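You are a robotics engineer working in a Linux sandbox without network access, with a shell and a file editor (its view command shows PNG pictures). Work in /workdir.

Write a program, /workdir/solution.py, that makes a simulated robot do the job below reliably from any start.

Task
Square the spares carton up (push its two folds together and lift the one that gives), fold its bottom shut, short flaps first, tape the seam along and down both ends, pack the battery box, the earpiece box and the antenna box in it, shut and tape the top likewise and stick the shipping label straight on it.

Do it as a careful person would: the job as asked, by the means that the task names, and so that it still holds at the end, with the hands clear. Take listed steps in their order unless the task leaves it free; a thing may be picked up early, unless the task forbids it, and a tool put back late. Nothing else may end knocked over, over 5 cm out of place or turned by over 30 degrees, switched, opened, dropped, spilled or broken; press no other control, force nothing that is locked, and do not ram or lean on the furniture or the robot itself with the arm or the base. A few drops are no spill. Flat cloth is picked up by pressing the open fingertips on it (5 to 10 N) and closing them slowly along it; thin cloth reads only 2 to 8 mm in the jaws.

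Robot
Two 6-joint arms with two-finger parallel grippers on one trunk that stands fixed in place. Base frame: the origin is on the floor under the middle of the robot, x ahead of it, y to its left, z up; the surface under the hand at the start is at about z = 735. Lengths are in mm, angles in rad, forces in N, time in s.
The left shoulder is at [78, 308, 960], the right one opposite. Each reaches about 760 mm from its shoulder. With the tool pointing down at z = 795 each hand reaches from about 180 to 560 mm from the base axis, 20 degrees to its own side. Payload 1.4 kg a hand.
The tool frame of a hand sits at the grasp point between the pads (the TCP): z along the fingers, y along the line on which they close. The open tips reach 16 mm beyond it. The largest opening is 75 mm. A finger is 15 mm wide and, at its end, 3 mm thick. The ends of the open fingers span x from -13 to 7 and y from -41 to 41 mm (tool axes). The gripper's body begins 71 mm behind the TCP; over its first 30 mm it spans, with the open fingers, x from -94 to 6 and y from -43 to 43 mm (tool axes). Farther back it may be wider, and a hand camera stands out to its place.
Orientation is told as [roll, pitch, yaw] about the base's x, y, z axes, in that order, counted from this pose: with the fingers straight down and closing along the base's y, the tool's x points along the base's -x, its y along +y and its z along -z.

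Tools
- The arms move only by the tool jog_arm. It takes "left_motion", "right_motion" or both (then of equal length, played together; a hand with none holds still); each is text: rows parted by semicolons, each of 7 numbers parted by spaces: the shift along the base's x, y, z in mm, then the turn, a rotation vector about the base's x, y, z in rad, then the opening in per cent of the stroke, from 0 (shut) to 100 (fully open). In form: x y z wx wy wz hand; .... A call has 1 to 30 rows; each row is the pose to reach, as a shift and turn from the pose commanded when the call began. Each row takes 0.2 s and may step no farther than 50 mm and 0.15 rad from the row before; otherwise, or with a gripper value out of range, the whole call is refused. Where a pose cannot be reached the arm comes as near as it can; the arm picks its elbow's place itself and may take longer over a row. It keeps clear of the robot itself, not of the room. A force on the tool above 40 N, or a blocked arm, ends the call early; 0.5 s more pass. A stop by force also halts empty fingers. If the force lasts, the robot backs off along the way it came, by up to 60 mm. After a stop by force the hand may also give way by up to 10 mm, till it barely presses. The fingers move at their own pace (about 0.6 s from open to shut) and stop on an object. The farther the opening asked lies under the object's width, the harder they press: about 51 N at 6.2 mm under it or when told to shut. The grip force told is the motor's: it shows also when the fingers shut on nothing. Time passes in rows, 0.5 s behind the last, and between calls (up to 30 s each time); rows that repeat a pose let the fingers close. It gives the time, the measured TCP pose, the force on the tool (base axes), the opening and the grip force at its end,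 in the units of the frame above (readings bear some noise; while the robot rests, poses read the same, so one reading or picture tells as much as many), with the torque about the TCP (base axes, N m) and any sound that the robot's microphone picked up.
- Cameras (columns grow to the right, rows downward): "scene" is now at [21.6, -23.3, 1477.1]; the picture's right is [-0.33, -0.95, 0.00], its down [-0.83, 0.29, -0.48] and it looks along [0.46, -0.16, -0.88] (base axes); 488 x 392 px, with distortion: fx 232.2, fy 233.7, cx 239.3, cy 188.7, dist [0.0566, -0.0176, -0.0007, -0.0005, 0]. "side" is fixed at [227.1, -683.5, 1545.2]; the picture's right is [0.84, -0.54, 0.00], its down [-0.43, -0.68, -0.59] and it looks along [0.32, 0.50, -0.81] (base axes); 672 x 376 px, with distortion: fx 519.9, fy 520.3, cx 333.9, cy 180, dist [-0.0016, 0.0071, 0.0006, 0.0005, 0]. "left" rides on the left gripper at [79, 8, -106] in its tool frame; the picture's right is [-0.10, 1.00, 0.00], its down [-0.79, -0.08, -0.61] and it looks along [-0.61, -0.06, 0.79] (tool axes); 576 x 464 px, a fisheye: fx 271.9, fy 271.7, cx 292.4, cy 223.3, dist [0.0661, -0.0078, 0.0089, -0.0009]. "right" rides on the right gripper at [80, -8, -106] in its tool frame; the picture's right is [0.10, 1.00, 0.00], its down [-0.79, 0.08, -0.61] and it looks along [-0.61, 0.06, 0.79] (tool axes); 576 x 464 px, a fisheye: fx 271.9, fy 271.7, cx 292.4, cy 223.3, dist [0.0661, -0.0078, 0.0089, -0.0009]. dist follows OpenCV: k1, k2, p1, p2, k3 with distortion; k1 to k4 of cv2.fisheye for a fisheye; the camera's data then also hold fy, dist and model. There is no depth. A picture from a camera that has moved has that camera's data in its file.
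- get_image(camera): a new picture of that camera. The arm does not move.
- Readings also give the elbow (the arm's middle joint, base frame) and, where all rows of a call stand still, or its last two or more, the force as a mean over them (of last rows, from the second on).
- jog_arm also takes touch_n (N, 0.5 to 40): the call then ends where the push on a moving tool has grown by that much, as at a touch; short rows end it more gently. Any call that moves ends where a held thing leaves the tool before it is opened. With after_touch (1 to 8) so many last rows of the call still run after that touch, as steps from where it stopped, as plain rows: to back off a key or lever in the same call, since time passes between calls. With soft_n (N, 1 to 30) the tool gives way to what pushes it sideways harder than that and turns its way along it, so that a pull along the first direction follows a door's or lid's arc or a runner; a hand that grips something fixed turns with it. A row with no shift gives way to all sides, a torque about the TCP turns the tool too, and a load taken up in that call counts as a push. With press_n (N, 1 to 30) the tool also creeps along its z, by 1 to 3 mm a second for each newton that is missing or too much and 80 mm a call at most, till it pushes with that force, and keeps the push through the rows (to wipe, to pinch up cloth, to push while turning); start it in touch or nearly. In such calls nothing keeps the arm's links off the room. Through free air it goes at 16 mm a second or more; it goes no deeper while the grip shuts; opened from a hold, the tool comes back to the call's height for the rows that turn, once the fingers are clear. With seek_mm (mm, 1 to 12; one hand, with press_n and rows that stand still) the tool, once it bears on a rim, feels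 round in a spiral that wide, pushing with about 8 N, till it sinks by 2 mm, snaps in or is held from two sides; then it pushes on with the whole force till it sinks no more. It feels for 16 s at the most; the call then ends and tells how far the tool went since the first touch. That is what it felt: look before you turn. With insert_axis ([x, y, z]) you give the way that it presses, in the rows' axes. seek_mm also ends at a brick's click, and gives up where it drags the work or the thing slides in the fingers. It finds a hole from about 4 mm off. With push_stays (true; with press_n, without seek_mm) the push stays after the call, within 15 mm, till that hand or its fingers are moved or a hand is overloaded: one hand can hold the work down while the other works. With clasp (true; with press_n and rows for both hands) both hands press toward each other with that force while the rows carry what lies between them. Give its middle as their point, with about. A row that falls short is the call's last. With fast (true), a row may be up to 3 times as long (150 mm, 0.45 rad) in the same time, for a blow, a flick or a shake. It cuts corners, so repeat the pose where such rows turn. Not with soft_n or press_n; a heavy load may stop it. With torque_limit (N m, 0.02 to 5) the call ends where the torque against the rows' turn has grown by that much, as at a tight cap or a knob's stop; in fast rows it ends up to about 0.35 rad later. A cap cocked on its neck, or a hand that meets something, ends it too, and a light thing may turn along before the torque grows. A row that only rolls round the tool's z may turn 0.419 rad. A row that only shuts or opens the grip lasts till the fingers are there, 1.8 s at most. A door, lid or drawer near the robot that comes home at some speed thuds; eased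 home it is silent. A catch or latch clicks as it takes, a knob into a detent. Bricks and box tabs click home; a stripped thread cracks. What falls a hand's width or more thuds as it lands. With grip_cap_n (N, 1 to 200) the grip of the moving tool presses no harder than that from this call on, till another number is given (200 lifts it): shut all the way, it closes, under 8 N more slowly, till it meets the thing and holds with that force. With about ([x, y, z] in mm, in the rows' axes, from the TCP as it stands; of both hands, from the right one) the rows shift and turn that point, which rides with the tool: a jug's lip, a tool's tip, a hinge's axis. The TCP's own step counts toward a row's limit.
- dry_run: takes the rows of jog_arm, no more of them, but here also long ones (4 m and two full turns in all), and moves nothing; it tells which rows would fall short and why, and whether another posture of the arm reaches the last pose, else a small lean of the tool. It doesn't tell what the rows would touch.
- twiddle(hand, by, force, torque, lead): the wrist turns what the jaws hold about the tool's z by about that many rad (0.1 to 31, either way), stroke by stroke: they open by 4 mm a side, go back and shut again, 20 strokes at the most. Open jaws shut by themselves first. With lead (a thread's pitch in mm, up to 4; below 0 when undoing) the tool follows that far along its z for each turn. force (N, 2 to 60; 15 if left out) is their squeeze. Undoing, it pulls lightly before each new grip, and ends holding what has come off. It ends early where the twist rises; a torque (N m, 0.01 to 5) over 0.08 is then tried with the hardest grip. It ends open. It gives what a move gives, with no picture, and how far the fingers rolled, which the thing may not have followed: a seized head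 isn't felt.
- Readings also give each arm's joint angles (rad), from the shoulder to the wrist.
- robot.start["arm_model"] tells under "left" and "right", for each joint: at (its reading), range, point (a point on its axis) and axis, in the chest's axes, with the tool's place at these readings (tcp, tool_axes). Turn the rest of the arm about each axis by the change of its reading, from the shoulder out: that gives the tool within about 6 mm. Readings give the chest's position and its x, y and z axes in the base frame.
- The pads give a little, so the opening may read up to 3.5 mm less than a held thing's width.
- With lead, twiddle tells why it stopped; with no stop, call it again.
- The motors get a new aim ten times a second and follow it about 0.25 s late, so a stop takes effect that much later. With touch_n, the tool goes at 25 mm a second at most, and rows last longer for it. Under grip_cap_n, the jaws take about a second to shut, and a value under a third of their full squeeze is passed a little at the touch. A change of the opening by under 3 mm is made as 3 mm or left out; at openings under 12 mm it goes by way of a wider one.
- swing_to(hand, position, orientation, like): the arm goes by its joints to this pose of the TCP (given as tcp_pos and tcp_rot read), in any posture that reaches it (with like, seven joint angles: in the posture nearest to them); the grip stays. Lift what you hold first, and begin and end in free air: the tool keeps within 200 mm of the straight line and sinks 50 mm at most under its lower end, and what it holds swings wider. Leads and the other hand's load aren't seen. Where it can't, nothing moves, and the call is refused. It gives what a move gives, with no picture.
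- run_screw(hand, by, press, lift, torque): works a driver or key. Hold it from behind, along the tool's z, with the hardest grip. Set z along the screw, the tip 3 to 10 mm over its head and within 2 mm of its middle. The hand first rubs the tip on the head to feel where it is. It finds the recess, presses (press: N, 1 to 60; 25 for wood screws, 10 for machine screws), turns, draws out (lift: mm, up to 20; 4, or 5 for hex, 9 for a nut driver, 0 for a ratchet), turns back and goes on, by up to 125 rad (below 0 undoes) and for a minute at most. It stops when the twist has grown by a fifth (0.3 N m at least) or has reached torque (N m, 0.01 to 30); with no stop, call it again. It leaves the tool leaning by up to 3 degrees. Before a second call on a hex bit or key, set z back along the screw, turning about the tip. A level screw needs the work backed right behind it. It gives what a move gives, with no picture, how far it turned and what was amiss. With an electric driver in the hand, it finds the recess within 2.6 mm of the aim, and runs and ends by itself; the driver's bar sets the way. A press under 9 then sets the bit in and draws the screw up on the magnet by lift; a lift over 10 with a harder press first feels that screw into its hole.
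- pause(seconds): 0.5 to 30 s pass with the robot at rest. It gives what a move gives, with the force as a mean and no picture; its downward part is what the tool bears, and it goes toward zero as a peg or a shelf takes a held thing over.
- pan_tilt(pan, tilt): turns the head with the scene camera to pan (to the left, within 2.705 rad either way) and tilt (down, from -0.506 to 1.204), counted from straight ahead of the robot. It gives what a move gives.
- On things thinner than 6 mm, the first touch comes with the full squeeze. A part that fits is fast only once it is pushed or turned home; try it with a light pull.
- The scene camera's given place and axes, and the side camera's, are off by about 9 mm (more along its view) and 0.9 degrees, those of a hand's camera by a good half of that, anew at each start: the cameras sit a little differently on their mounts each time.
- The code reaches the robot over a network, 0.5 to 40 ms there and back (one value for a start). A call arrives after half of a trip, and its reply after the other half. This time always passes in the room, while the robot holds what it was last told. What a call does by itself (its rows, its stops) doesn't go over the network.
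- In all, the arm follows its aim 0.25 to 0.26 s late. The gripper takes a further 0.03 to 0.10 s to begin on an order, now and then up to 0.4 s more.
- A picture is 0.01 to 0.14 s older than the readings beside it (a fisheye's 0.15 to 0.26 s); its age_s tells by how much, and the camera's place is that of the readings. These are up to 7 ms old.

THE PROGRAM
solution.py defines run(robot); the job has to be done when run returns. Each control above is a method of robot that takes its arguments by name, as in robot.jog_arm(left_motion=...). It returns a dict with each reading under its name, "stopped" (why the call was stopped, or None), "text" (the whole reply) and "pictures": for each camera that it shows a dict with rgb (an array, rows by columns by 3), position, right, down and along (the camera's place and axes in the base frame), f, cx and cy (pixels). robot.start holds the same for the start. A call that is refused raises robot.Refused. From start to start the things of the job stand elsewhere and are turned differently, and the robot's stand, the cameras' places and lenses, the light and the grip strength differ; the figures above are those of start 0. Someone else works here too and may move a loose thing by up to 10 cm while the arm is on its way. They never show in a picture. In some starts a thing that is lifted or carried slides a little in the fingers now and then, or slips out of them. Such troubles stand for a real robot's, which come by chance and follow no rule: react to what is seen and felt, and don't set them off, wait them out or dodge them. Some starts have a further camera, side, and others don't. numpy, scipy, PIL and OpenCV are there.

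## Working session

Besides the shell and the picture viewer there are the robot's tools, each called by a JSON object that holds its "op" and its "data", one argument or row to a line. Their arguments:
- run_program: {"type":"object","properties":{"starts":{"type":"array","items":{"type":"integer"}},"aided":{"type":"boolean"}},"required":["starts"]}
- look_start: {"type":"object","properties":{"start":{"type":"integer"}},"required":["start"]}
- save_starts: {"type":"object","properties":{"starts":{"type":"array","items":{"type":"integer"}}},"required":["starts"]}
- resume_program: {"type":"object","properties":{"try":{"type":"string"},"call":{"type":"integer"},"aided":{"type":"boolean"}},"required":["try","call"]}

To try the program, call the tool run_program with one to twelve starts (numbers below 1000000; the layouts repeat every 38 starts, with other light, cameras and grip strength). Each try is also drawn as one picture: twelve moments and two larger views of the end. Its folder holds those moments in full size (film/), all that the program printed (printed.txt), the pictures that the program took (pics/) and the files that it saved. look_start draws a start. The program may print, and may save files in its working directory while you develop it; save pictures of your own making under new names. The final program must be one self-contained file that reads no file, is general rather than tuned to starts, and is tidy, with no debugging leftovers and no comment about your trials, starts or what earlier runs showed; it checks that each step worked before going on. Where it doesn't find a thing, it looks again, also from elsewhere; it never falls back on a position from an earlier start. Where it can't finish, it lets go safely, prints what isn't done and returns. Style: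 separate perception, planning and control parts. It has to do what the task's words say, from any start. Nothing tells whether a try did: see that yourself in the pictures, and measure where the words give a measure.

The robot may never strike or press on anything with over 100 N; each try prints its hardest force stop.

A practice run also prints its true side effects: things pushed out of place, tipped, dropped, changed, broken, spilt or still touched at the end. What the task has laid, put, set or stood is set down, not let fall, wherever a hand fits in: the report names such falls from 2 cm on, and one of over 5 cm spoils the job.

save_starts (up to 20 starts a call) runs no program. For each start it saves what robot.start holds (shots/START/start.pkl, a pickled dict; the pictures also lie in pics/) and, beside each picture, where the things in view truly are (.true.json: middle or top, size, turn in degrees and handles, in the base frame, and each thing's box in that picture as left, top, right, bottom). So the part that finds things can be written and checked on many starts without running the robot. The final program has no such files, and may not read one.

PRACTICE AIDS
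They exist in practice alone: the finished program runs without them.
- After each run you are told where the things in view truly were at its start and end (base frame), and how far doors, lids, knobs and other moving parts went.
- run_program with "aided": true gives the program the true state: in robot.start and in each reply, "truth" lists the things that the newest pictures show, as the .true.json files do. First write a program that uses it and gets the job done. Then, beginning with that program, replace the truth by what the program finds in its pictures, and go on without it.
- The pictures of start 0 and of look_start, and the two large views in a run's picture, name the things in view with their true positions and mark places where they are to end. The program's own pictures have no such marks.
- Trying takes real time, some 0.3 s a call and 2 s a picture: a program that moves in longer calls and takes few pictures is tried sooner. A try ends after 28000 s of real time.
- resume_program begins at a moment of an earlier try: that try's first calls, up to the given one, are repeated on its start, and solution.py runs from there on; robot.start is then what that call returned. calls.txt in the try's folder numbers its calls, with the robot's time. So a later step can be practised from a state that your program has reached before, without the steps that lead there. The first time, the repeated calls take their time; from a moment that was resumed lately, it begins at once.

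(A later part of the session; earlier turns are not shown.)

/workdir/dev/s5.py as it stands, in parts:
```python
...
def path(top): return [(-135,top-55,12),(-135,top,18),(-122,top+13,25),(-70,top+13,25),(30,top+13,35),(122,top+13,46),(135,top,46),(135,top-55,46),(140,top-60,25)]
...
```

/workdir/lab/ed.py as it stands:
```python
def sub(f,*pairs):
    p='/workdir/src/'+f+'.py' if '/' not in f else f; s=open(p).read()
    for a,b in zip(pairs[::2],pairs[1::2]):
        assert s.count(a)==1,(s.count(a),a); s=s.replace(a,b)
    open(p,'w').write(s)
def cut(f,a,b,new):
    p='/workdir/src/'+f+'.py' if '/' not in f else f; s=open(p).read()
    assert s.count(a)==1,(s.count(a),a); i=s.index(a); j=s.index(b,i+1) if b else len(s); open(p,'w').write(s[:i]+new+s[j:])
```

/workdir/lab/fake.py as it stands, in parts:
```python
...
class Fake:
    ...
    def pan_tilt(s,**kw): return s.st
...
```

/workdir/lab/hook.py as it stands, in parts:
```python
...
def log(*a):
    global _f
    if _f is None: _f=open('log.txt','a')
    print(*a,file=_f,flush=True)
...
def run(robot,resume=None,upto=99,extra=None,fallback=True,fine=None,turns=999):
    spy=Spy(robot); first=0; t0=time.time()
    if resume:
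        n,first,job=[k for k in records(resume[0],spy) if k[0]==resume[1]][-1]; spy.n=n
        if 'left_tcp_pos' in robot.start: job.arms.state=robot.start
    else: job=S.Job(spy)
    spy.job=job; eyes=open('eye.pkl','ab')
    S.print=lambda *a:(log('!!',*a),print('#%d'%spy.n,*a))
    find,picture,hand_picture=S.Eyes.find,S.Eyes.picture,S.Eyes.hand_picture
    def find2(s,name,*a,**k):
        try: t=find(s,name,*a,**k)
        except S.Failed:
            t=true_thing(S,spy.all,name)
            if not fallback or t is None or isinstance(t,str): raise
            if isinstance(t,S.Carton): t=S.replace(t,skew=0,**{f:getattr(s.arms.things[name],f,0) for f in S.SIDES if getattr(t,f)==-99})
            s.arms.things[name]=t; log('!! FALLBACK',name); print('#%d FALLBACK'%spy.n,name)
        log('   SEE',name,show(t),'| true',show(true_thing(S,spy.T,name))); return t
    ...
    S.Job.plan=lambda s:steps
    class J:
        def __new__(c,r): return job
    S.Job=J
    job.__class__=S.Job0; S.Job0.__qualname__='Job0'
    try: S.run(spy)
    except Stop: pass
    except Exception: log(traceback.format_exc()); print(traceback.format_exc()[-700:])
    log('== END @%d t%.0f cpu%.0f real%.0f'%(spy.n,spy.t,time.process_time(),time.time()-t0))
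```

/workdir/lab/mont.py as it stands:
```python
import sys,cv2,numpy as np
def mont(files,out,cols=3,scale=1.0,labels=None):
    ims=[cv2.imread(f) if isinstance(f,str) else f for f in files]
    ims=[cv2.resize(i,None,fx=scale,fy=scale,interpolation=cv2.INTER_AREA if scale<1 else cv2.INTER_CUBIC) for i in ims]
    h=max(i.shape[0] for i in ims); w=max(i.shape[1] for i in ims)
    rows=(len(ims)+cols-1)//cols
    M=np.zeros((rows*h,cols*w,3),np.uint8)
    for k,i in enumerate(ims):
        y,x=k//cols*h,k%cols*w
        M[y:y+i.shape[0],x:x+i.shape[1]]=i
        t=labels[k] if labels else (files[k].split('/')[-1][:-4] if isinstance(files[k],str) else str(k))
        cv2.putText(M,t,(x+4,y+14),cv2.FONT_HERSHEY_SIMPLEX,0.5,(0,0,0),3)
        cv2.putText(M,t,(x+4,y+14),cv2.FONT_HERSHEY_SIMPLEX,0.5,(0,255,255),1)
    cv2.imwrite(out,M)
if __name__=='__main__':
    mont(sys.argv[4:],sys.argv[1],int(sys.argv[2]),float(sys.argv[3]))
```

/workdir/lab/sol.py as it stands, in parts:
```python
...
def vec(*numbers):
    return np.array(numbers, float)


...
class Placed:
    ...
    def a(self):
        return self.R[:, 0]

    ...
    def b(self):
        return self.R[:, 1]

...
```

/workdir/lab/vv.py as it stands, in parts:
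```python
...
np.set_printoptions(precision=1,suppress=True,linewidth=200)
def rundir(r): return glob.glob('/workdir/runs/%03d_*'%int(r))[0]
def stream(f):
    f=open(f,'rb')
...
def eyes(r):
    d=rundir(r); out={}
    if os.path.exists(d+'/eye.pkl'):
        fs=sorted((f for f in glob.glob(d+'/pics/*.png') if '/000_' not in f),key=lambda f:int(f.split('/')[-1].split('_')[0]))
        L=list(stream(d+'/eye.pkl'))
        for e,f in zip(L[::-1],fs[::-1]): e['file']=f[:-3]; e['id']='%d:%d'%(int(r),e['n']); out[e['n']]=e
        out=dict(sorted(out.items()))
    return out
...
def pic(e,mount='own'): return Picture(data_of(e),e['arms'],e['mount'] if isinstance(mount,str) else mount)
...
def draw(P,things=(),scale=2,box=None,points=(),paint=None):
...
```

{"op": "run_program", "data": {
  "starts": [0,1,2,3,18,27],
  "aided": true
}}

```text
start 0: the program ran to its end; ended at 250 s after 216 calls; force stops 0; side effects: none; picture: runs/082_start0/film.png
truly, at the start (base frame, mm): battery box middle [464.0, -25.0, 749.0], turned 2.0 degrees; spares carton inside top [455.0, -195.0, 823.0], turned -90.0 degrees; earpiece box middle [484.0, 137.0, 751.0], turned 156.0 degrees; antenna box middle [388.0, 114.0, 748.0], turned -113.0 degrees; shipping label middle [650.0, 50.0, 810.0], turned -90.0 degrees; spares carton left bottom flap middle [410.0, -160.0, 744.0], turned to 0.0 degrees (shut 90.0, open 0.0); spares carton front bottom flap middle [406.0, -195.0, 737.0], turned to 0.0 degrees (shut 90.0, open 0.0); spares carton left wall middle [500.0, -160.0, 744.0], turned to 2.0 degrees (shut 90.0, open 0.0); spares carton back bottom flap middle [406.0, -365.0, 747.0], turned to 0.0 degrees (shut 90.0, open 0.0); spares carton right bottom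 flap middle [410.0, -400.0, 740.0], turned to -0.0 degrees (shut 90.0, open 0.0); spares carton back wall middle [500.0, -365.0, 747.0], turned to 178.0 degrees (shut 90.0, open 0.0); spares carton left top flap middle [590.0, -160.0, 744.0], turned to 0.0 degrees (shut 90.0, open 0.0); spares carton front top flap middle [594.0, -195.0, 737.0], turned to 0.0 degrees (shut 90.0, open 0.0); spares carton right wall middle [500.0, -400.0, 740.0], turned to 2.0 degrees (shut 90.0, open 0.0); spares carton back top flap middle [594.0, -365.0, 747.0], turned to 0.0 degrees (shut 90.0, open 0.0)
truly, at the end (base frame, mm): spares carton middle [500.0, -195.0, 737.0], turned -90.0 degrees; battery box middle [464.0, -25.0, 749.0], turned 2.0 degrees; spares carton inside top [455.0, -195.0, 823.0], turned -90.0 degrees; earpiece box middle [600.0, 165.0, 751.0], turned 155.0 degrees; antenna box middle [388.0, 114.0, 748.0], turned -113.0 degrees; shipping label middle [650.0, 50.0, 810.0], turned -90.0 degrees; red tape gun middle [447.0, -630.0, 764.0], turned 35.0 degrees; spares carton right bottom flap middle [410.0, -400.0, 740.0], turned to -0.0 degrees (shut 90.0, open 0.0); spares carton back bottom flap middle [406.0, -365.0, 747.0], turned to 0.0 degrees (shut 90.0, open 0.0); spares carton right wall middle [500.0, -400.0, 740.0], turned to 2.0 degrees (shut 90.0, open 0.0); spares carton back wall middle [500.0, -365.0, 747.0], turned to 178.0 degrees (shut 90.0, open 0.0); spares carton right top flap middle [590.0, -400.0, 740.0], turned to -0.0 degrees (shut 90.0, open 0.0); spares carton back top flap middle [594.0, -365.0, 747.0], turned to 0.0 degrees (shut 90.0, open 0.0)
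truly, parts that move: spares carton left bottom flap turns from 90 (shut) to 0 (open) degrees: 0 at the start, 0 to 0 on the way, 0 at the end; spares carton front bottom flap turns from 90 (shut) to 0 (open) degrees: 0 at the start, 0 to 0 on the way, 0 at the end; spares carton left wall turns from 90 (shut) to 0 (open) degrees: 2 at the start, 2 to 2 on the way, 2 at the end; spares carton back bottom flap turns from 90 (shut) to 0 (open) degrees: 0 at the start, 0 to 0 on the way, 0 at the end; spares carton right bottom flap turns from 90 (shut) to 0 (open) degrees: -0 at the start, -0 to -0 on the way, -0 at the end; spares carton back wall turns from 90 (shut) to 0 (open) degrees: 178 at the start, 178 to 178 on the way, 178 at the end; spares carton left top flap turns from 90 (shut) to 0 (open) degrees: 0 at the start, 0 to 0 on the way, 0 at the end; spares carton front top flap turns from 90 (shut) to 0 (open) degrees: 0 at the start, 0 to 0 on the way, 0 at the end
#52 Trouble: the battery box is not where it was.
#62 Trouble: the battery box is not where it was.
#72 Trouble: the battery box is not where it was.
#82 Trouble: the battery box is not where it was.
#92 Trouble: the battery box is not where it was.
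#102 Trouble: the battery box is not where it was.
#112 Trouble: the battery box is not where it was.
#122 Trouble: the battery box is not where it was.
#132 Trouble: the battery box is not where it was.
#142 Trouble: the battery box is not where it was.
#152 Trouble: the battery box is not where it was.
#162 Trouble: the battery box is not where it was.
#172 Trouble: the battery box is not where it was.
#182 Trouble: the battery box is not where it was.
#192 Trouble: the battery box is not where it was.
#202 Trouble: the battery box is not where it was.
#212 Trouble: the battery box is not where it was.
#215 Not done: square the carton up; stand the carton on end; fold the bottom shut; tape the bottom; turn the carton over; pack the boxes; fold the top shut; tape the top; stick the label on; put the tape gun back

start 1: the program ran to its end; ended at 229 s after 209 calls; force stops 0; side effects: none; picture: runs/082_start1/film.png
truly, at the start (base frame, mm): battery box middle [393.0, 47.0, 749.0], turned 164.0 degrees; spares carton inside top [483.0, -117.0, 823.0], turned -118.0 degrees; earpiece box middle [531.0, 100.0, 751.0], turned 120.0 degrees; antenna box middle [410.0, 171.0, 748.0], turned 145.0 degrees; shipping label middle [673.0, 112.0, 810.0], turned -71.0 degrees; spares carton back bottom flap middle [360.0, -244.0, 747.0], turned to 0.0 degrees (shut 90.0, open 0.0); spares carton front bottom flap middle [440.0, -94.0, 737.0], turned to 0.0 degrees (shut 90.0, open 0.0); spares carton left bottom flap middle [460.0, -65.0, 744.0], turned to 0.0 degrees (shut 90.0, open 0.0); spares carton right bottom flap middle [347.0, -277.0, 740.0], turned to -0.0 degrees (shut 90.0, open 0.0); spares carton back wall middle [443.0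, -288.0, 747.0], turned to 178.0 degrees (shut 90.0, open 0.0); spares carton left wall middle [539.0, -107.0, 744.0], turned to 2.0 degrees (shut 90.0, open 0.0); spares carton right wall middle [426.0, -319.0, 740.0], turned to 2.0 degrees (shut 90.0, open 0.0); spares carton back top flap middle [525.0, -332.0, 747.0], turned to 0.0 degrees (shut 90.0, open 0.0); spares carton front top flap middle [605.0, -183.0, 737.0], turned to 0.0 degrees (shut 90.0, open 0.0); spares carton left top flap middle [619.0, -150.0, 744.0], turned to 0.0 degrees (shut 90.0, open 0.0); spares carton right top flap middle [505.0, -362.0, 740.0], turned to -0.0 degrees (shut 90.0, open 0.0)
truly, at the end (base frame, mm): spares carton middle [523.0, -138.0, 737.0], turned -118.0 degrees; battery box middle [393.0, 47.0, 749.0], turned 164.0 degrees; spares carton inside top [483.0, -117.0, 823.0], turned -118.0 degrees; earpiece box middle [531.0, 100.0, 751.0], turned 120.0 degrees; antenna box middle [410.0, 171.0, 748.0], turned 145.0 degrees; shipping label middle [673.0, 112.0, 810.0], turned -71.0 degrees; red tape gun middle [452.0, -612.0, 764.0], turned 40.0 degrees; spares carton right wall middle [426.0, -319.0, 740.0], turned to 2.0 degrees (shut 90.0, open 0.0); spares carton right bottom flap middle [347.0, -277.0, 740.0], turned to -0.0 degrees (shut 90.0, open 0.0); spares carton right top flap middle [505.0, -362.0, 740.0], turned to -0.0 degrees (shut 90.0, open 0.0); spares carton back wall middle [443.0, -288.0, 747.0], turned to 178.0 degrees (shut 90.0, open 0.0); spares carton back bottom flap middle [360.0, -244.0, 747.0], turned to 0.0 degrees (shut 90.0, open 0.0); spares carton back top flap middle [525.0, -332.0, 747.0], turned to 0.0 degrees (shut 90.0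, open 0.0)
truly, parts that move: spares carton back bottom flap turns from 90 (shut) to 0 (open) degrees: 0 at the start, 0 to 0 on the way, 0 at the end; spares carton front bottom flap turns from 90 (shut) to 0 (open) degrees: 0 at the start, 0 to 0 on the way, 0 at the end; spares carton left bottom flap turns from 90 (shut) to 0 (open) degrees: 0 at the start, 0 to 0 on the way, 0 at the end; spares carton right bottom flap turns from 90 (shut) to 0 (open) degrees: -0 at the start, -0 to -0 on the way, -0 at the end; spares carton back wall turns from 90 (shut) to 0 (open) degrees: 178 at the start, 178 to 178 on the way, 178 at the end; spares carton left wall turns from 90 (shut) to 0 (open) degrees: 2 at the start, 2 to 2 on the way, 2 at the end; spares carton right wall turns from 90 (shut) to 0 (open) degrees: 2 at the start, 2 to 2 on the way, 2 at the end; spares carton back top flap turns from 90 (shut) to 0 (open) degrees: 0 at the start, 0 to 0 on the way, 0 at the end
#35 Trouble: the battery box is not where it was.
#45 Trouble: the battery box is not where it was.
#55 Trouble: the battery box is not where it was.
#65 Trouble: the battery box is not where it was.
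#75 Trouble: the battery box is not where it was.
#85 Trouble: the battery box is not where it was.
#95 Trouble: the battery box is not where it was.
#105 Trouble: the battery box is not where it was.
#115 Trouble: the battery box is not where it was.
#125 Trouble: the battery box is not where it was.
#135 Trouble: the battery box is not where it was.
#145 Trouble: the battery box is not where it was.
#155 Trouble: the battery box is not where it was.
#165 Trouble: the battery box is not where it was.
#175 Trouble: the battery box is not where it was.
#185 Trouble: the battery box is not where it was.
#195 Trouble: the battery box is not where it was.
#205 Trouble: the battery box is not where it was.
#208 Not done: square the carton up; stand the carton on end; fold the bottom shut; tape the bottom; turn the carton over; pack the boxes; fold the top shut; tape the top; stick the label on; put the tape gun back

start 2: the program ran to its end; ended at 521 s after 475 calls; force stops 0; side effects: none; picture: runs/082_start2/film.png
truly, at the start (base frame, mm): spares carton middle [469.0, -236.0, 737.0], turned -99.0 degrees; battery box middle [399.0, -10.0, 749.0], turned -22.0 degrees; spares carton inside top [425.0, -229.0, 823.0], turned -99.0 degrees; earpiece box middle [375.0, 135.0, 751.0], turned -84.0 degrees; antenna box middle [530.0, -31.0, 748.0], turned -146.0 degrees; shipping label middle [665.0, 59.0, 810.0], turned -88.0 degrees; spares carton front bottom flap middle [377.0, -221.0, 737.0], turned to 0.0 degrees (shut 90.0, open 0.0); spares carton left bottom flap middle [386.0, -187.0, 744.0], turned to 0.0 degrees (shut 90.0, open 0.0); spares carton back bottom flap middle [350.0, -389.0, 747.0], turned to 0.0 degrees (shut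 90.0, open 0.0); spares carton right bottom flap middle [348.0, -424.0, 740.0], turned to -0.0 degrees (shut 90.0, open 0.0); spares carton left wall middle [475.0, -201.0, 744.0], turned to 2.0 degrees (shut 90.0, open 0.0); spares carton back wall middle [442.0, -403.0, 747.0], turned to 178.0 degrees (shut 90.0, open 0.0); spares carton right wall middle [437.0, -438.0, 740.0], turned to 2.0 degrees (shut 90.0, open 0.0); spares carton left top flap middle [564.0, -215.0, 744.0], turned to 0.0 degrees (shut 90.0, open 0.0); spares carton front top flap middle [562.0, -251.0, 737.0], turned to 0.0 degrees (shut 90.0, open 0.0); spares carton back top flap middle [535.0, -418.0, 747.0], turned to 0.0 degrees (shut 90.0, open 0.0)
truly, at the end (base frame, mm): spares carton middle [469.0, -236.0, 737.0], turned -99.0 degrees; battery box middle [399.0, -10.0, 749.0], turned -22.0 degrees; spares carton inside top [425.0, -229.0, 823.0], turned -99.0 degrees; earpiece box middle [375.0, 135.0, 751.0], turned -84.0 degrees; antenna box middle [530.0, -31.0, 748.0], turned -146.0 degrees; shipping label middle [665.0, 59.0, 810.0], turned -88.0 degrees; spares carton right bottom flap middle [348.0, -424.0, 740.0], turned to -0.0 degrees (shut 90.0, open 0.0); red tape gun middle [432.0, -633.0, 764.0], turned 38.0 degrees; spares carton back bottom flap middle [350.0, -389.0, 747.0], turned to 0.0 degrees (shut 90.0, open 0.0); spares carton right wall middle [437.0, -438.0, 740.0], turned to 2.0 degrees (shut 90.0, open 0.0); spares carton back wall middle [442.0, -403.0, 747.0], turned to 178.0 degrees (shut 90.0, open 0.0); spares carton right top flap middle [526.0, -452.0, 740.0], turned to -0.0 degrees (shut 90.0, open 0.0); spares carton back top flap middle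 [535.0, -418.0, 747.0], turned to 0.0 degrees (shut 90.0, open 0.0); spares carton front bottom flap middle [377.0, -221.0, 737.0], turned to 0.0 degrees (shut 90.0, open 0.0); spares carton left bottom flap middle [386.0, -187.0, 744.0], turned to 0.0 degrees (shut 90.0, open 0.0)
truly, parts that move: spares carton front bottom flap turns from 90 (shut) to 0 (open) degrees: 0 at the start, 0 to 0 on the way, 0 at the end; spares carton left bottom flap turns from 90 (shut) to 0 (open) degrees: 0 at the start, 0 to 0 on the way, 0 at the end; spares carton back bottom flap turns from 90 (shut) to 0 (open) degrees: 0 at the start, 0 to 0 on the way, 0 at the end; spares carton right bottom flap turns from 90 (shut) to 0 (open) degrees: -0 at the start, -0 to -0 on the way, -0 at the end; spares carton left wall turns from 90 (shut) to 0 (open) degrees: 2 at the start, 2 to 2 on the way, 2 at the end; spares carton back wall turns from 90 (shut) to 0 (open) degrees: 178 at the start, 178 to 178 on the way, 178 at the end; spares carton right wall turns from 90 (shut) to 0 (open) degrees: 2 at the start, 2 to 2 on the way, 2 at the end; spares carton left top flap turns from 90 (shut) to 0 (open) degrees: 0 at the start, 0 to 0 on the way, 0 at the end
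#30 FALLBACK antenna box
#60 FALLBACK antenna box
#62 Trouble: the antenna box is not where it was.
#84 FALLBACK antenna box
#86 Trouble: the antenna box is not where it was.
#108 FALLBACK antenna box
#110 Trouble: the antenna box is not where it was.
#132 FALLBACK antenna box
#134 Trouble: the antenna box is not where it was.
#156 FALLBACK antenna box
#158 Trouble: the antenna box is not where it was.
#180 FALLBACK antenna box
#182 Trouble: the antenna box is not where it was.
#204 FALLBACK antenna box
#206 Trouble: the antenna box is not where it was.
#228 FALLBACK antenna box
#230 Trouble: the antenna box is not where it was.
#252 FALLBACK antenna box
#254 Trouble: the antenna box is not where it was.
#276 FALLBACK antenna box
#278 Trouble: the antenna box is not where it was.
#300 FALLBACK antenna box
#302 Trouble: the antenna box is not where it was.
#324 FALLBACK antenna box
#326 Trouble: the antenna box is not where it was.
#348 FALLBACK antenna box
#350 Trouble: the antenna box is not where it was.
#372 FALLBACK antenna box
#374 Trouble: the antenna box is not where it was.
#396 FALLBACK antenna box
#398 Trouble: the antenna box is not where it was.
#420 FALLBACK antenna box
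#422 Trouble: the antenna box is not where it was.
#444 FALLBACK antenna box
#446 Trouble: the antenna box is not where it was.
#468 FALLBACK antenna box
#470 Trouble: the antenna box is not where it was.
#473 Not done: square the carton up; stand the carton on end; fold the bottom shut; tape the bottom; turn the carton over; pack the boxes; fold the top shut; tape the top; stick the label on; put the tape gun back

start 3: the program ran to its end; ended at 19 s after 28 calls; force stops 0; side effects: none; picture: runs/082_start3/film.png
truly, at the start (base frame, mm): spares carton middle [537.0, -185.0, 737.0], turned -95.0 degrees; battery box middle [631.0, -2.0, 749.0], turned 3.0 degrees; spares carton inside top [492.0, -181.0, 823.0], turned -95.0 degrees; earpiece box middle [654.0, 159.0, 751.0], turned -179.0 degrees; antenna box middle [502.0, 131.0, 748.0], turned 165.0 degrees; shipping label middle [776.0, 73.0, 810.0], turned -72.0 degrees; spares carton left bottom flap middle [450.0, -142.0, 744.0], turned to 0.0 degrees (shut 90.0, open 0.0); spares carton front bottom flap middle [443.0, -177.0, 737.0], turned to 0.0 degrees (shut 90.0, open 0.0); spares carton back bottom flap middle [429.0, -346.0, 747.0], turned to 0.0 degrees (shut 90.0, open 0.0); spares carton left wall middle [540.0, -150.0, 744.0], turned to 2.0 degrees (shut 90.0, open 0.0); spares carton right bottom flap middle [430.0, -381.0, 740.0], turned to -0.0 degrees (shut 90.0, open 0.0); spares carton back wall middle [523.0, -354.0, 747.0], turned to 178.0 degrees (shut 90.0, open 0.0); spares carton right wall middle [520.0, -389.0, 740.0], turned to 2.0 degrees (shut 90.0, open 0.0); spares carton left top flap middle [630.0, -157.0, 744.0], turned to 0.0 degrees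 (shut 90.0, open 0.0); spares carton front top flap middle [630.0, -192.0, 737.0], turned to 0.0 degrees (shut 90.0, open 0.0)
truly, at the end (base frame, mm): spares carton middle [537.0, -185.0, 737.0], turned -95.0 degrees; battery box middle [631.0, -2.0, 749.0], turned 3.0 degrees; spares carton inside top [492.0, -181.0, 823.0], turned -95.0 degrees; earpiece box middle [654.0, 159.0, 751.0], turned -179.0 degrees; antenna box middle [502.0, 131.0, 748.0], turned 165.0 degrees; shipping label middle [776.0, 73.0, 810.0], turned -72.0 degrees; spares carton right bottom flap middle [430.0, -381.0, 740.0], turned to -0.0 degrees (shut 90.0, open 0.0); spares carton back bottom flap middle [429.0, -346.0, 747.0], turned to 0.0 degrees (shut 90.0, open 0.0); spares carton right wall middle [520.0, -389.0, 740.0], turned to 2.0 degrees (shut 90.0, open 0.0); spares carton back wall middle [523.0, -354.0, 747.0], turned to 178.0 degrees (shut 90.0, open 0.0); spares carton right top flap middle [609.0, -396.0, 740.0], turned to -0.0 degrees (shut 90.0, open 0.0); red tape gun middle [636.0, -617.0, 764.0], turned 9.0 degrees; spares carton back top flap middle [616.0, -362.0, 747.0], turned to 0.0 degrees (shut 90.0, open 0.0)
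truly, parts that move: spares carton left bottom flap turns from 90 (shut) to 0 (open) degrees: 0 at the start, 0 to 0 on the way, 0 at the end; spares carton front bottom flap turns from 90 (shut) to 0 (open) degrees: 0 at the start, 0 to 0 on the way, 0 at the end; spares carton back bottom flap turns from 90 (shut) to 0 (open) degrees: 0 at the start, 0 to 0 on the way, 0 at the end; spares carton left wall turns from 90 (shut) to 0 (open) degrees: 2 at the start, 2 to 2 on the way, 2 at the end; spares carton right bottom flap turns from 90 (shut) to 0 (open) degrees: -0 at the start, -0 to -0 on the way, -0 at the end; spares carton back wall turns from 90 (shut) to 0 (open) degrees: 178 at the start, 178 to 178 on the way, 178 at the end; spares carton right wall turns from 90 (shut) to 0 (open) degrees: 2 at the start, 2 to 2 on the way, 2 at the end; spares carton left top flap turns from 90 (shut) to 0 (open) degrees: 0 at the start, 0 to 0 on the way, 0 at the end
#24 Trouble: the right arm has no room to take the tape gun.
#25 Trouble: the right arm has no room to take the tape gun.
#26 Trouble: the right arm has no room to take the tape gun.
#27 Trouble: the right arm has no room to take the tape gun.
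#28 Trouble: the right arm has no room to take the tape gun.
#28 Not done: move the tape gun aside; square the carton up; stand the carton on end; fold the bottom shut; tape the bottom; turn the carton over; pack the boxes; fold the top shut; tape the top; stick the label on; put the tape gun back

start 18: the program ran to its end; ended at 13 s after 23 calls; force stops 0; side effects: none; picture: runs/082_start18/film.png
truly, at the start (base frame, mm): spares carton middle [515.0, -261.0, 737.0], turned -92.0 degrees; battery box middle [454.0, -61.0, 749.0], turned -18.0 degrees; spares carton inside top [471.0, -259.0, 823.0], turned -92.0 degrees; earpiece box middle [604.0, -65.0, 751.0], turned -56.0 degrees; antenna box middle [442.0, 84.0, 748.0], turned 110.0 degrees; shipping label middle [718.0, 52.0, 810.0], turned -73.0 degrees; spares carton left bottom flap middle [426.0, -223.0, 744.0], turned to 0.0 degrees (shut 90.0, open 0.0); spares carton front bottom flap middle [421.0, -258.0, 737.0], turned to 0.0 degrees (shut 90.0, open 0.0); spares carton left wall middle [516.0, -226.0, 744.0], turned to 2.0 degrees (shut 90.0, open 0.0); spares carton back bottom flap middle [417.0, -428.0, 747.0], turned to 0.0 degrees (shut 90.0, open 0.0); spares carton right bottom flap middle [419.0, -463.0, 740.0], turned to -0.0 degrees (shut 90.0, open 0.0); spares carton back wall middle [510.0, -430.0, 747.0], turned to 178.0 degrees (shut 90.0, open 0.0); spares carton left top flap middle [606.0, -228.0, 744.0], turned to 0.0 degrees (shut 90.0, open 0.0); spares carton front top flap middle [609.0, -263.0, 737.0], turned to 0.0 degrees (shut 90.0, open 0.0); spares carton right wall middle [509.0, -466.0, 740.0], turned to 2.0 degrees (shut 90.0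, open 0.0); spares carton back top flap middle [604.0, -433.0, 747.0], turned to 0.0 degrees (shut 90.0, open 0.0)
truly, at the end (base frame, mm): spares carton middle [515.0, -261.0, 737.0], turned -92.0 degrees; battery box middle [454.0, -61.0, 749.0], turned -18.0 degrees; spares carton inside top [471.0, -259.0, 823.0], turned -92.0 degrees; earpiece box middle [604.0, -65.0, 751.0], turned -56.0 degrees; antenna box middle [442.0, 84.0, 748.0], turned 110.0 degrees; shipping label middle [718.0, 52.0, 810.0], turned -73.0 degrees; spares carton right bottom flap middle [419.0, -463.0, 740.0], turned to -0.0 degrees (shut 90.0, open 0.0); spares carton back bottom flap middle [417.0, -428.0, 747.0], turned to 0.0 degrees (shut 90.0, open 0.0); spares carton right wall middle [509.0, -466.0, 740.0], turned to 2.0 degrees (shut 90.0, open 0.0); spares carton back wall middle [510.0, -430.0, 747.0], turned to 178.0 degrees (shut 90.0, open 0.0); spares carton right top flap middle [599.0, -468.0, 740.0], turned to -0.0 degrees (shut 90.0, open 0.0); spares carton front bottom flap middle [421.0, -258.0, 737.0], turned to 0.0 degrees (shut 90.0, open 0.0); spares carton back top flap middle [604.0, -433.0, 747.0], turned to 0.0 degrees (shut 90.0, open 0.0); spares carton left bottom flap middle [426.0, -223.0, 744.0], turned to 0.0 degrees (shut 90.0, open 0.0); red tape gun middle [635.0, -631.0, 764.0], turned 24.0 degrees
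truly, parts that move: spares carton left bottom flap turns from 90 (shut) to 0 (open) degrees: 0 at the start, 0 to 0 on the way, 0 at the end; spares carton front bottom flap turns from 90 (shut) to 0 (open) degrees: 0 at the start, 0 to 0 on the way, 0 at the end; spares carton left wall turns from 90 (shut) to 0 (open) degrees: 2 at the start, 2 to 2 on the way, 2 at the end; spares carton back bottom flap turns from 90 (shut) to 0 (open) degrees: 0 at the start, 0 to 0 on the way, 0 at the end; spares carton right bottom flap turns from 90 (shut) to 0 (open) degrees: -0 at the start, -0 to -0 on the way, -0 at the end; spares carton back wall turns from 90 (shut) to 0 (open) degrees: 178 at the start, 178 to 178 on the way, 178 at the end; spares carton left top flap turns from 90 (shut) to 0 (open) degrees: 0 at the start, 0 to 0 on the way, 0 at the end; spares carton front top flap turns from 90 (shut) to 0 (open) degrees: 0 at the start, 0 to 0 on the way, 0 at the end
#19 Trouble: the right arm has no room to take the tape gun.
#20 Trouble: the right arm has no room to take the tape gun.
#21 Trouble: the right arm has no room to take the tape gun.
#22 Trouble: the right arm has no room to take the tape gun.
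#23 Trouble: the right arm has no room to take the tape gun.
#23 Not done: move the tape gun aside; square the carton up; stand the carton on end; fold the bottom shut; tape the bottom; turn the carton over; pack the boxes; fold the top shut; tape the top; stick the label on; put the tape gun back

start 27: the program ran to its end; ended at 165 s after 95 calls; force stops 0; side effects: none; picture: runs/082_start27/film.png
truly, at the start (base frame, mm): spares carton middle [400.0, -195.0, 737.0], turned -90.0 degrees; battery box middle [413.0, -3.0, 749.0], turned -147.0 degrees; spares carton inside top [355.0, -195.0, 823.0], turned -90.0 degrees; earpiece box middle [492.0, 173.0, 751.0], turned 6.0 degrees; antenna box middle [275.0, 130.0, 748.0], turned -44.0 degrees; shipping label middle [550.0, 50.0, 810.0], turned -90.0 degrees; spares carton left bottom flap middle [310.0, -160.0, 744.0], turned to 0.0 degrees (shut 90.0, open 0.0); spares carton front bottom flap middle [306.0, -195.0, 737.0], turned to 0.0 degrees (shut 90.0, open 0.0); spares carton left wall middle [400.0, -160.0, 744.0], turned to 2.0 degrees (shut 90.0, open 0.0); spares carton back bottom flap middle [306.0, -365.0, 747.0], turned to 0.0 degrees (shut 90.0, open 0.0); spares carton left top flap middle [490.0, -160.0, 744.0], turned to 0.0 degrees (shut 90.0, open 0.0); spares carton front top flap middle [494.0, -195.0, 737.0], turned to 0.0 degrees (shut 90.0, open 0.0); spares carton back wall middle [400.0, -365.0, 747.0], turned to 178.0 degrees (shut 90.0, open 0.0); spares carton right bottom flap middle [310.0, -400.0, 740.0], turned to -0.0 degrees (shut 90.0, open 0.0); spares carton right wall middle [400.0, -400.0, 740.0], turned to 2.0 degrees (shut 90.0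, open 0.0); spares carton back top flap middle [494.0, -365.0, 747.0], turned to 0.0 degrees (shut 90.0, open 0.0)
truly, at the end (base frame, mm): spares carton middle [396.0, -219.0, 737.0], turned -79.0 degrees; battery box middle [279.0, -8.0, 749.0], turned -147.0 degrees; spares carton inside top [352.0, -227.0, 823.0], turned -79.0 degrees; earpiece box middle [486.0, 175.0, 751.0], turned 6.0 degrees; antenna box middle [275.0, 130.0, 748.0], turned -44.0 degrees; shipping label middle [550.0, 50.0, 810.0], turned -90.0 degrees; spares carton right bottom flap middle [331.0, -360.0, 823.0], turned to -0.0 degrees (shut 90.0, open 0.0); red tape gun middle [374.0, -647.0, 764.0], turned 36.0 degrees; spares carton right wall middle [420.0, -343.0, 823.0], turned to 86.5 degrees (shut 90.0, open 0.0); spares carton back bottom flap middle [306.0, -246.0, 910.0], turned to 0.0 degrees (shut 90.0, open 0.0); spares carton back wall middle [398.0, -229.0, 910.0], turned to 93.5 degrees (shut 90.0, open 0.0); spares carton right top flap middle [508.0, -326.0, 823.0], turned to -0.0 degrees (shut 90.0, open 0.0); spares carton back top flap middle [490.0, -211.0, 910.0], turned to 0.0 degrees (shut 90.0, open 0.0); spares carton front bottom flap middle [304.0, -236.0, 737.0], turned to 0.0 degrees (shut 90.0, open 0.0); spares carton left bottom flap middle [286.0, -121.0, 824.0], turned to -0.0 degrees (shut 90.0, open 0.0)
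truly, parts that move: spares carton left bottom flap turns from 90 (shut) to 0 (open) degrees: 0 at the start, 0 to 0 on the way, -0 at the end; spares carton front bottom flap turns from 90 (shut) to 0 (open) degrees: 0 at the start, 0 to 0 on the way, 0 at the end; spares carton left wall turns from 90 (shut) to 0 (open) degrees: 2 at the start, 2 to 131.5 on the way, 86.5 at the end; spares carton back bottom flap turns from 90 (shut) to 0 (open) degrees: 0 at the start, 0 to 0 on the way, 0 at the end; spares carton left top flap turns from 90 (shut) to 0 (open) degrees: 0 at the start, 0 to 0 on the way, -0 at the end; spares carton front top flap turns from 90 (shut) to 0 (open) degrees: 0 at the start, 0 to 0 on the way, 0 at the end; spares carton back wall turns from 90 (shut) to 0 (open) degrees: 178 at the start, 48.5 to 178 on the way, 93.5 at the end; spares carton right bottom flap turns from 90 (shut) to 0 (open) degrees: -0 at the start, -0 to -0 on the way, -0 at the end
#95 Trouble: the left arm has no room to stand the carton up.
#95 Trouble: the left arm has no room to stand the carton up.
#95 Trouble: the left arm has no room to stand the carton up.
#95 Trouble: the left arm has no room to stand the carton up.
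#95 Trouble: the left arm has no room to stand the carton up.
#95 Not done: stand the carton on end; fold the bottom shut; tape the bottom; turn the carton over; pack the boxes; fold the top shut; tape the top; stick the label on; put the tape gun back
```

```bash
cd /workdir; PYTHONPATH=lab python3 - <<'E'
from ed import *
sub('/workdir/lab/hook.py',"""    S.print=lambda *a:(log('!!',*a),print('#%d'%spy.n,*a))
""","""    said=[]
    def say(*a):
        log('!!',*a); said.append(a[0][:40])
        if len(said)<4: print('#%d'%spy.n,' '.join(a)[:90])
        if said[-3:]==[said[-1]]*3: raise Stop
    S.print=say
""","log('!! FALLBACK',name); print('#%d FALLBACK'%spy.n,name)","log('!! FALLBACK',name)",
"    log('== END","    if robot.__class__.__name__!='Fake': robot.pan_tilt(pan=2.6,tilt=0)\n    log('== END")
sub('/workdir/lab/vv.py',"def rundir(r): return glob.glob('/workdir/runs/%03d_*'%int(r))[0]","def rundir(r):\n    a,*b=str(r).split('/'); return glob.glob('/workdir/runs/%03d_start%s'%(int(a),b[0] if b else '*'))[0]",
"e['id']='%d:%d'%(int(r),e['n'])","e['id']='%s:%d'%(r,e['n'])")
E
cat > lab/lg.sh <<'E'
#!/bin/bash
# lg.sh RUN[/START] [from] [to] : log without pictures
r=${1%%/*}; s='*'; [[ $1 == */* ]] && s=${1##*/}
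awk -v a=${2:-0} -v b=${3:-99999} '/^#[0-9]/{n=substr($1,2)+0} n>=a&&n<=b' /workdir/runs/$(printf %03d $((10#$r)))_start$s/log.txt | grep -v " pic \|see_boxes  \|^#[0-9]* t[0-9]* see_[a-z<_]*  [LR]" | sed 's/  */ /g; s/\[ /[/g; s/ w0.0//g; s/<[a-z_]* / /' | cut -c1-${W:-150}
E
cat > /tmp/a.py <<'E'
import sys; sys.path.insert(0,'/workdir/lab')
from vv import *
ims=[]
for r,n,k in (('82/0',52,'battery box'),('82/1',35,'battery box'),('82/2',62,'antenna box'),('78',46,'battery box'),('78',21,'gun')):
    e=eyes(r)[n]; P=pic(e); t=e['things'][k]
    ims+=[draw(P,[t],1)]
e=eyes('82/2'); n=[n for n in e if e[n]['who'].startswith('see_box')][2]; P=pic(e[n]); ims+=[draw(P,[],3,(vec(500,0,735),80))]
mont(ims,'/tmp/v.png',3)
E
python3 /tmp/a.py
```

```text
(no output)
```

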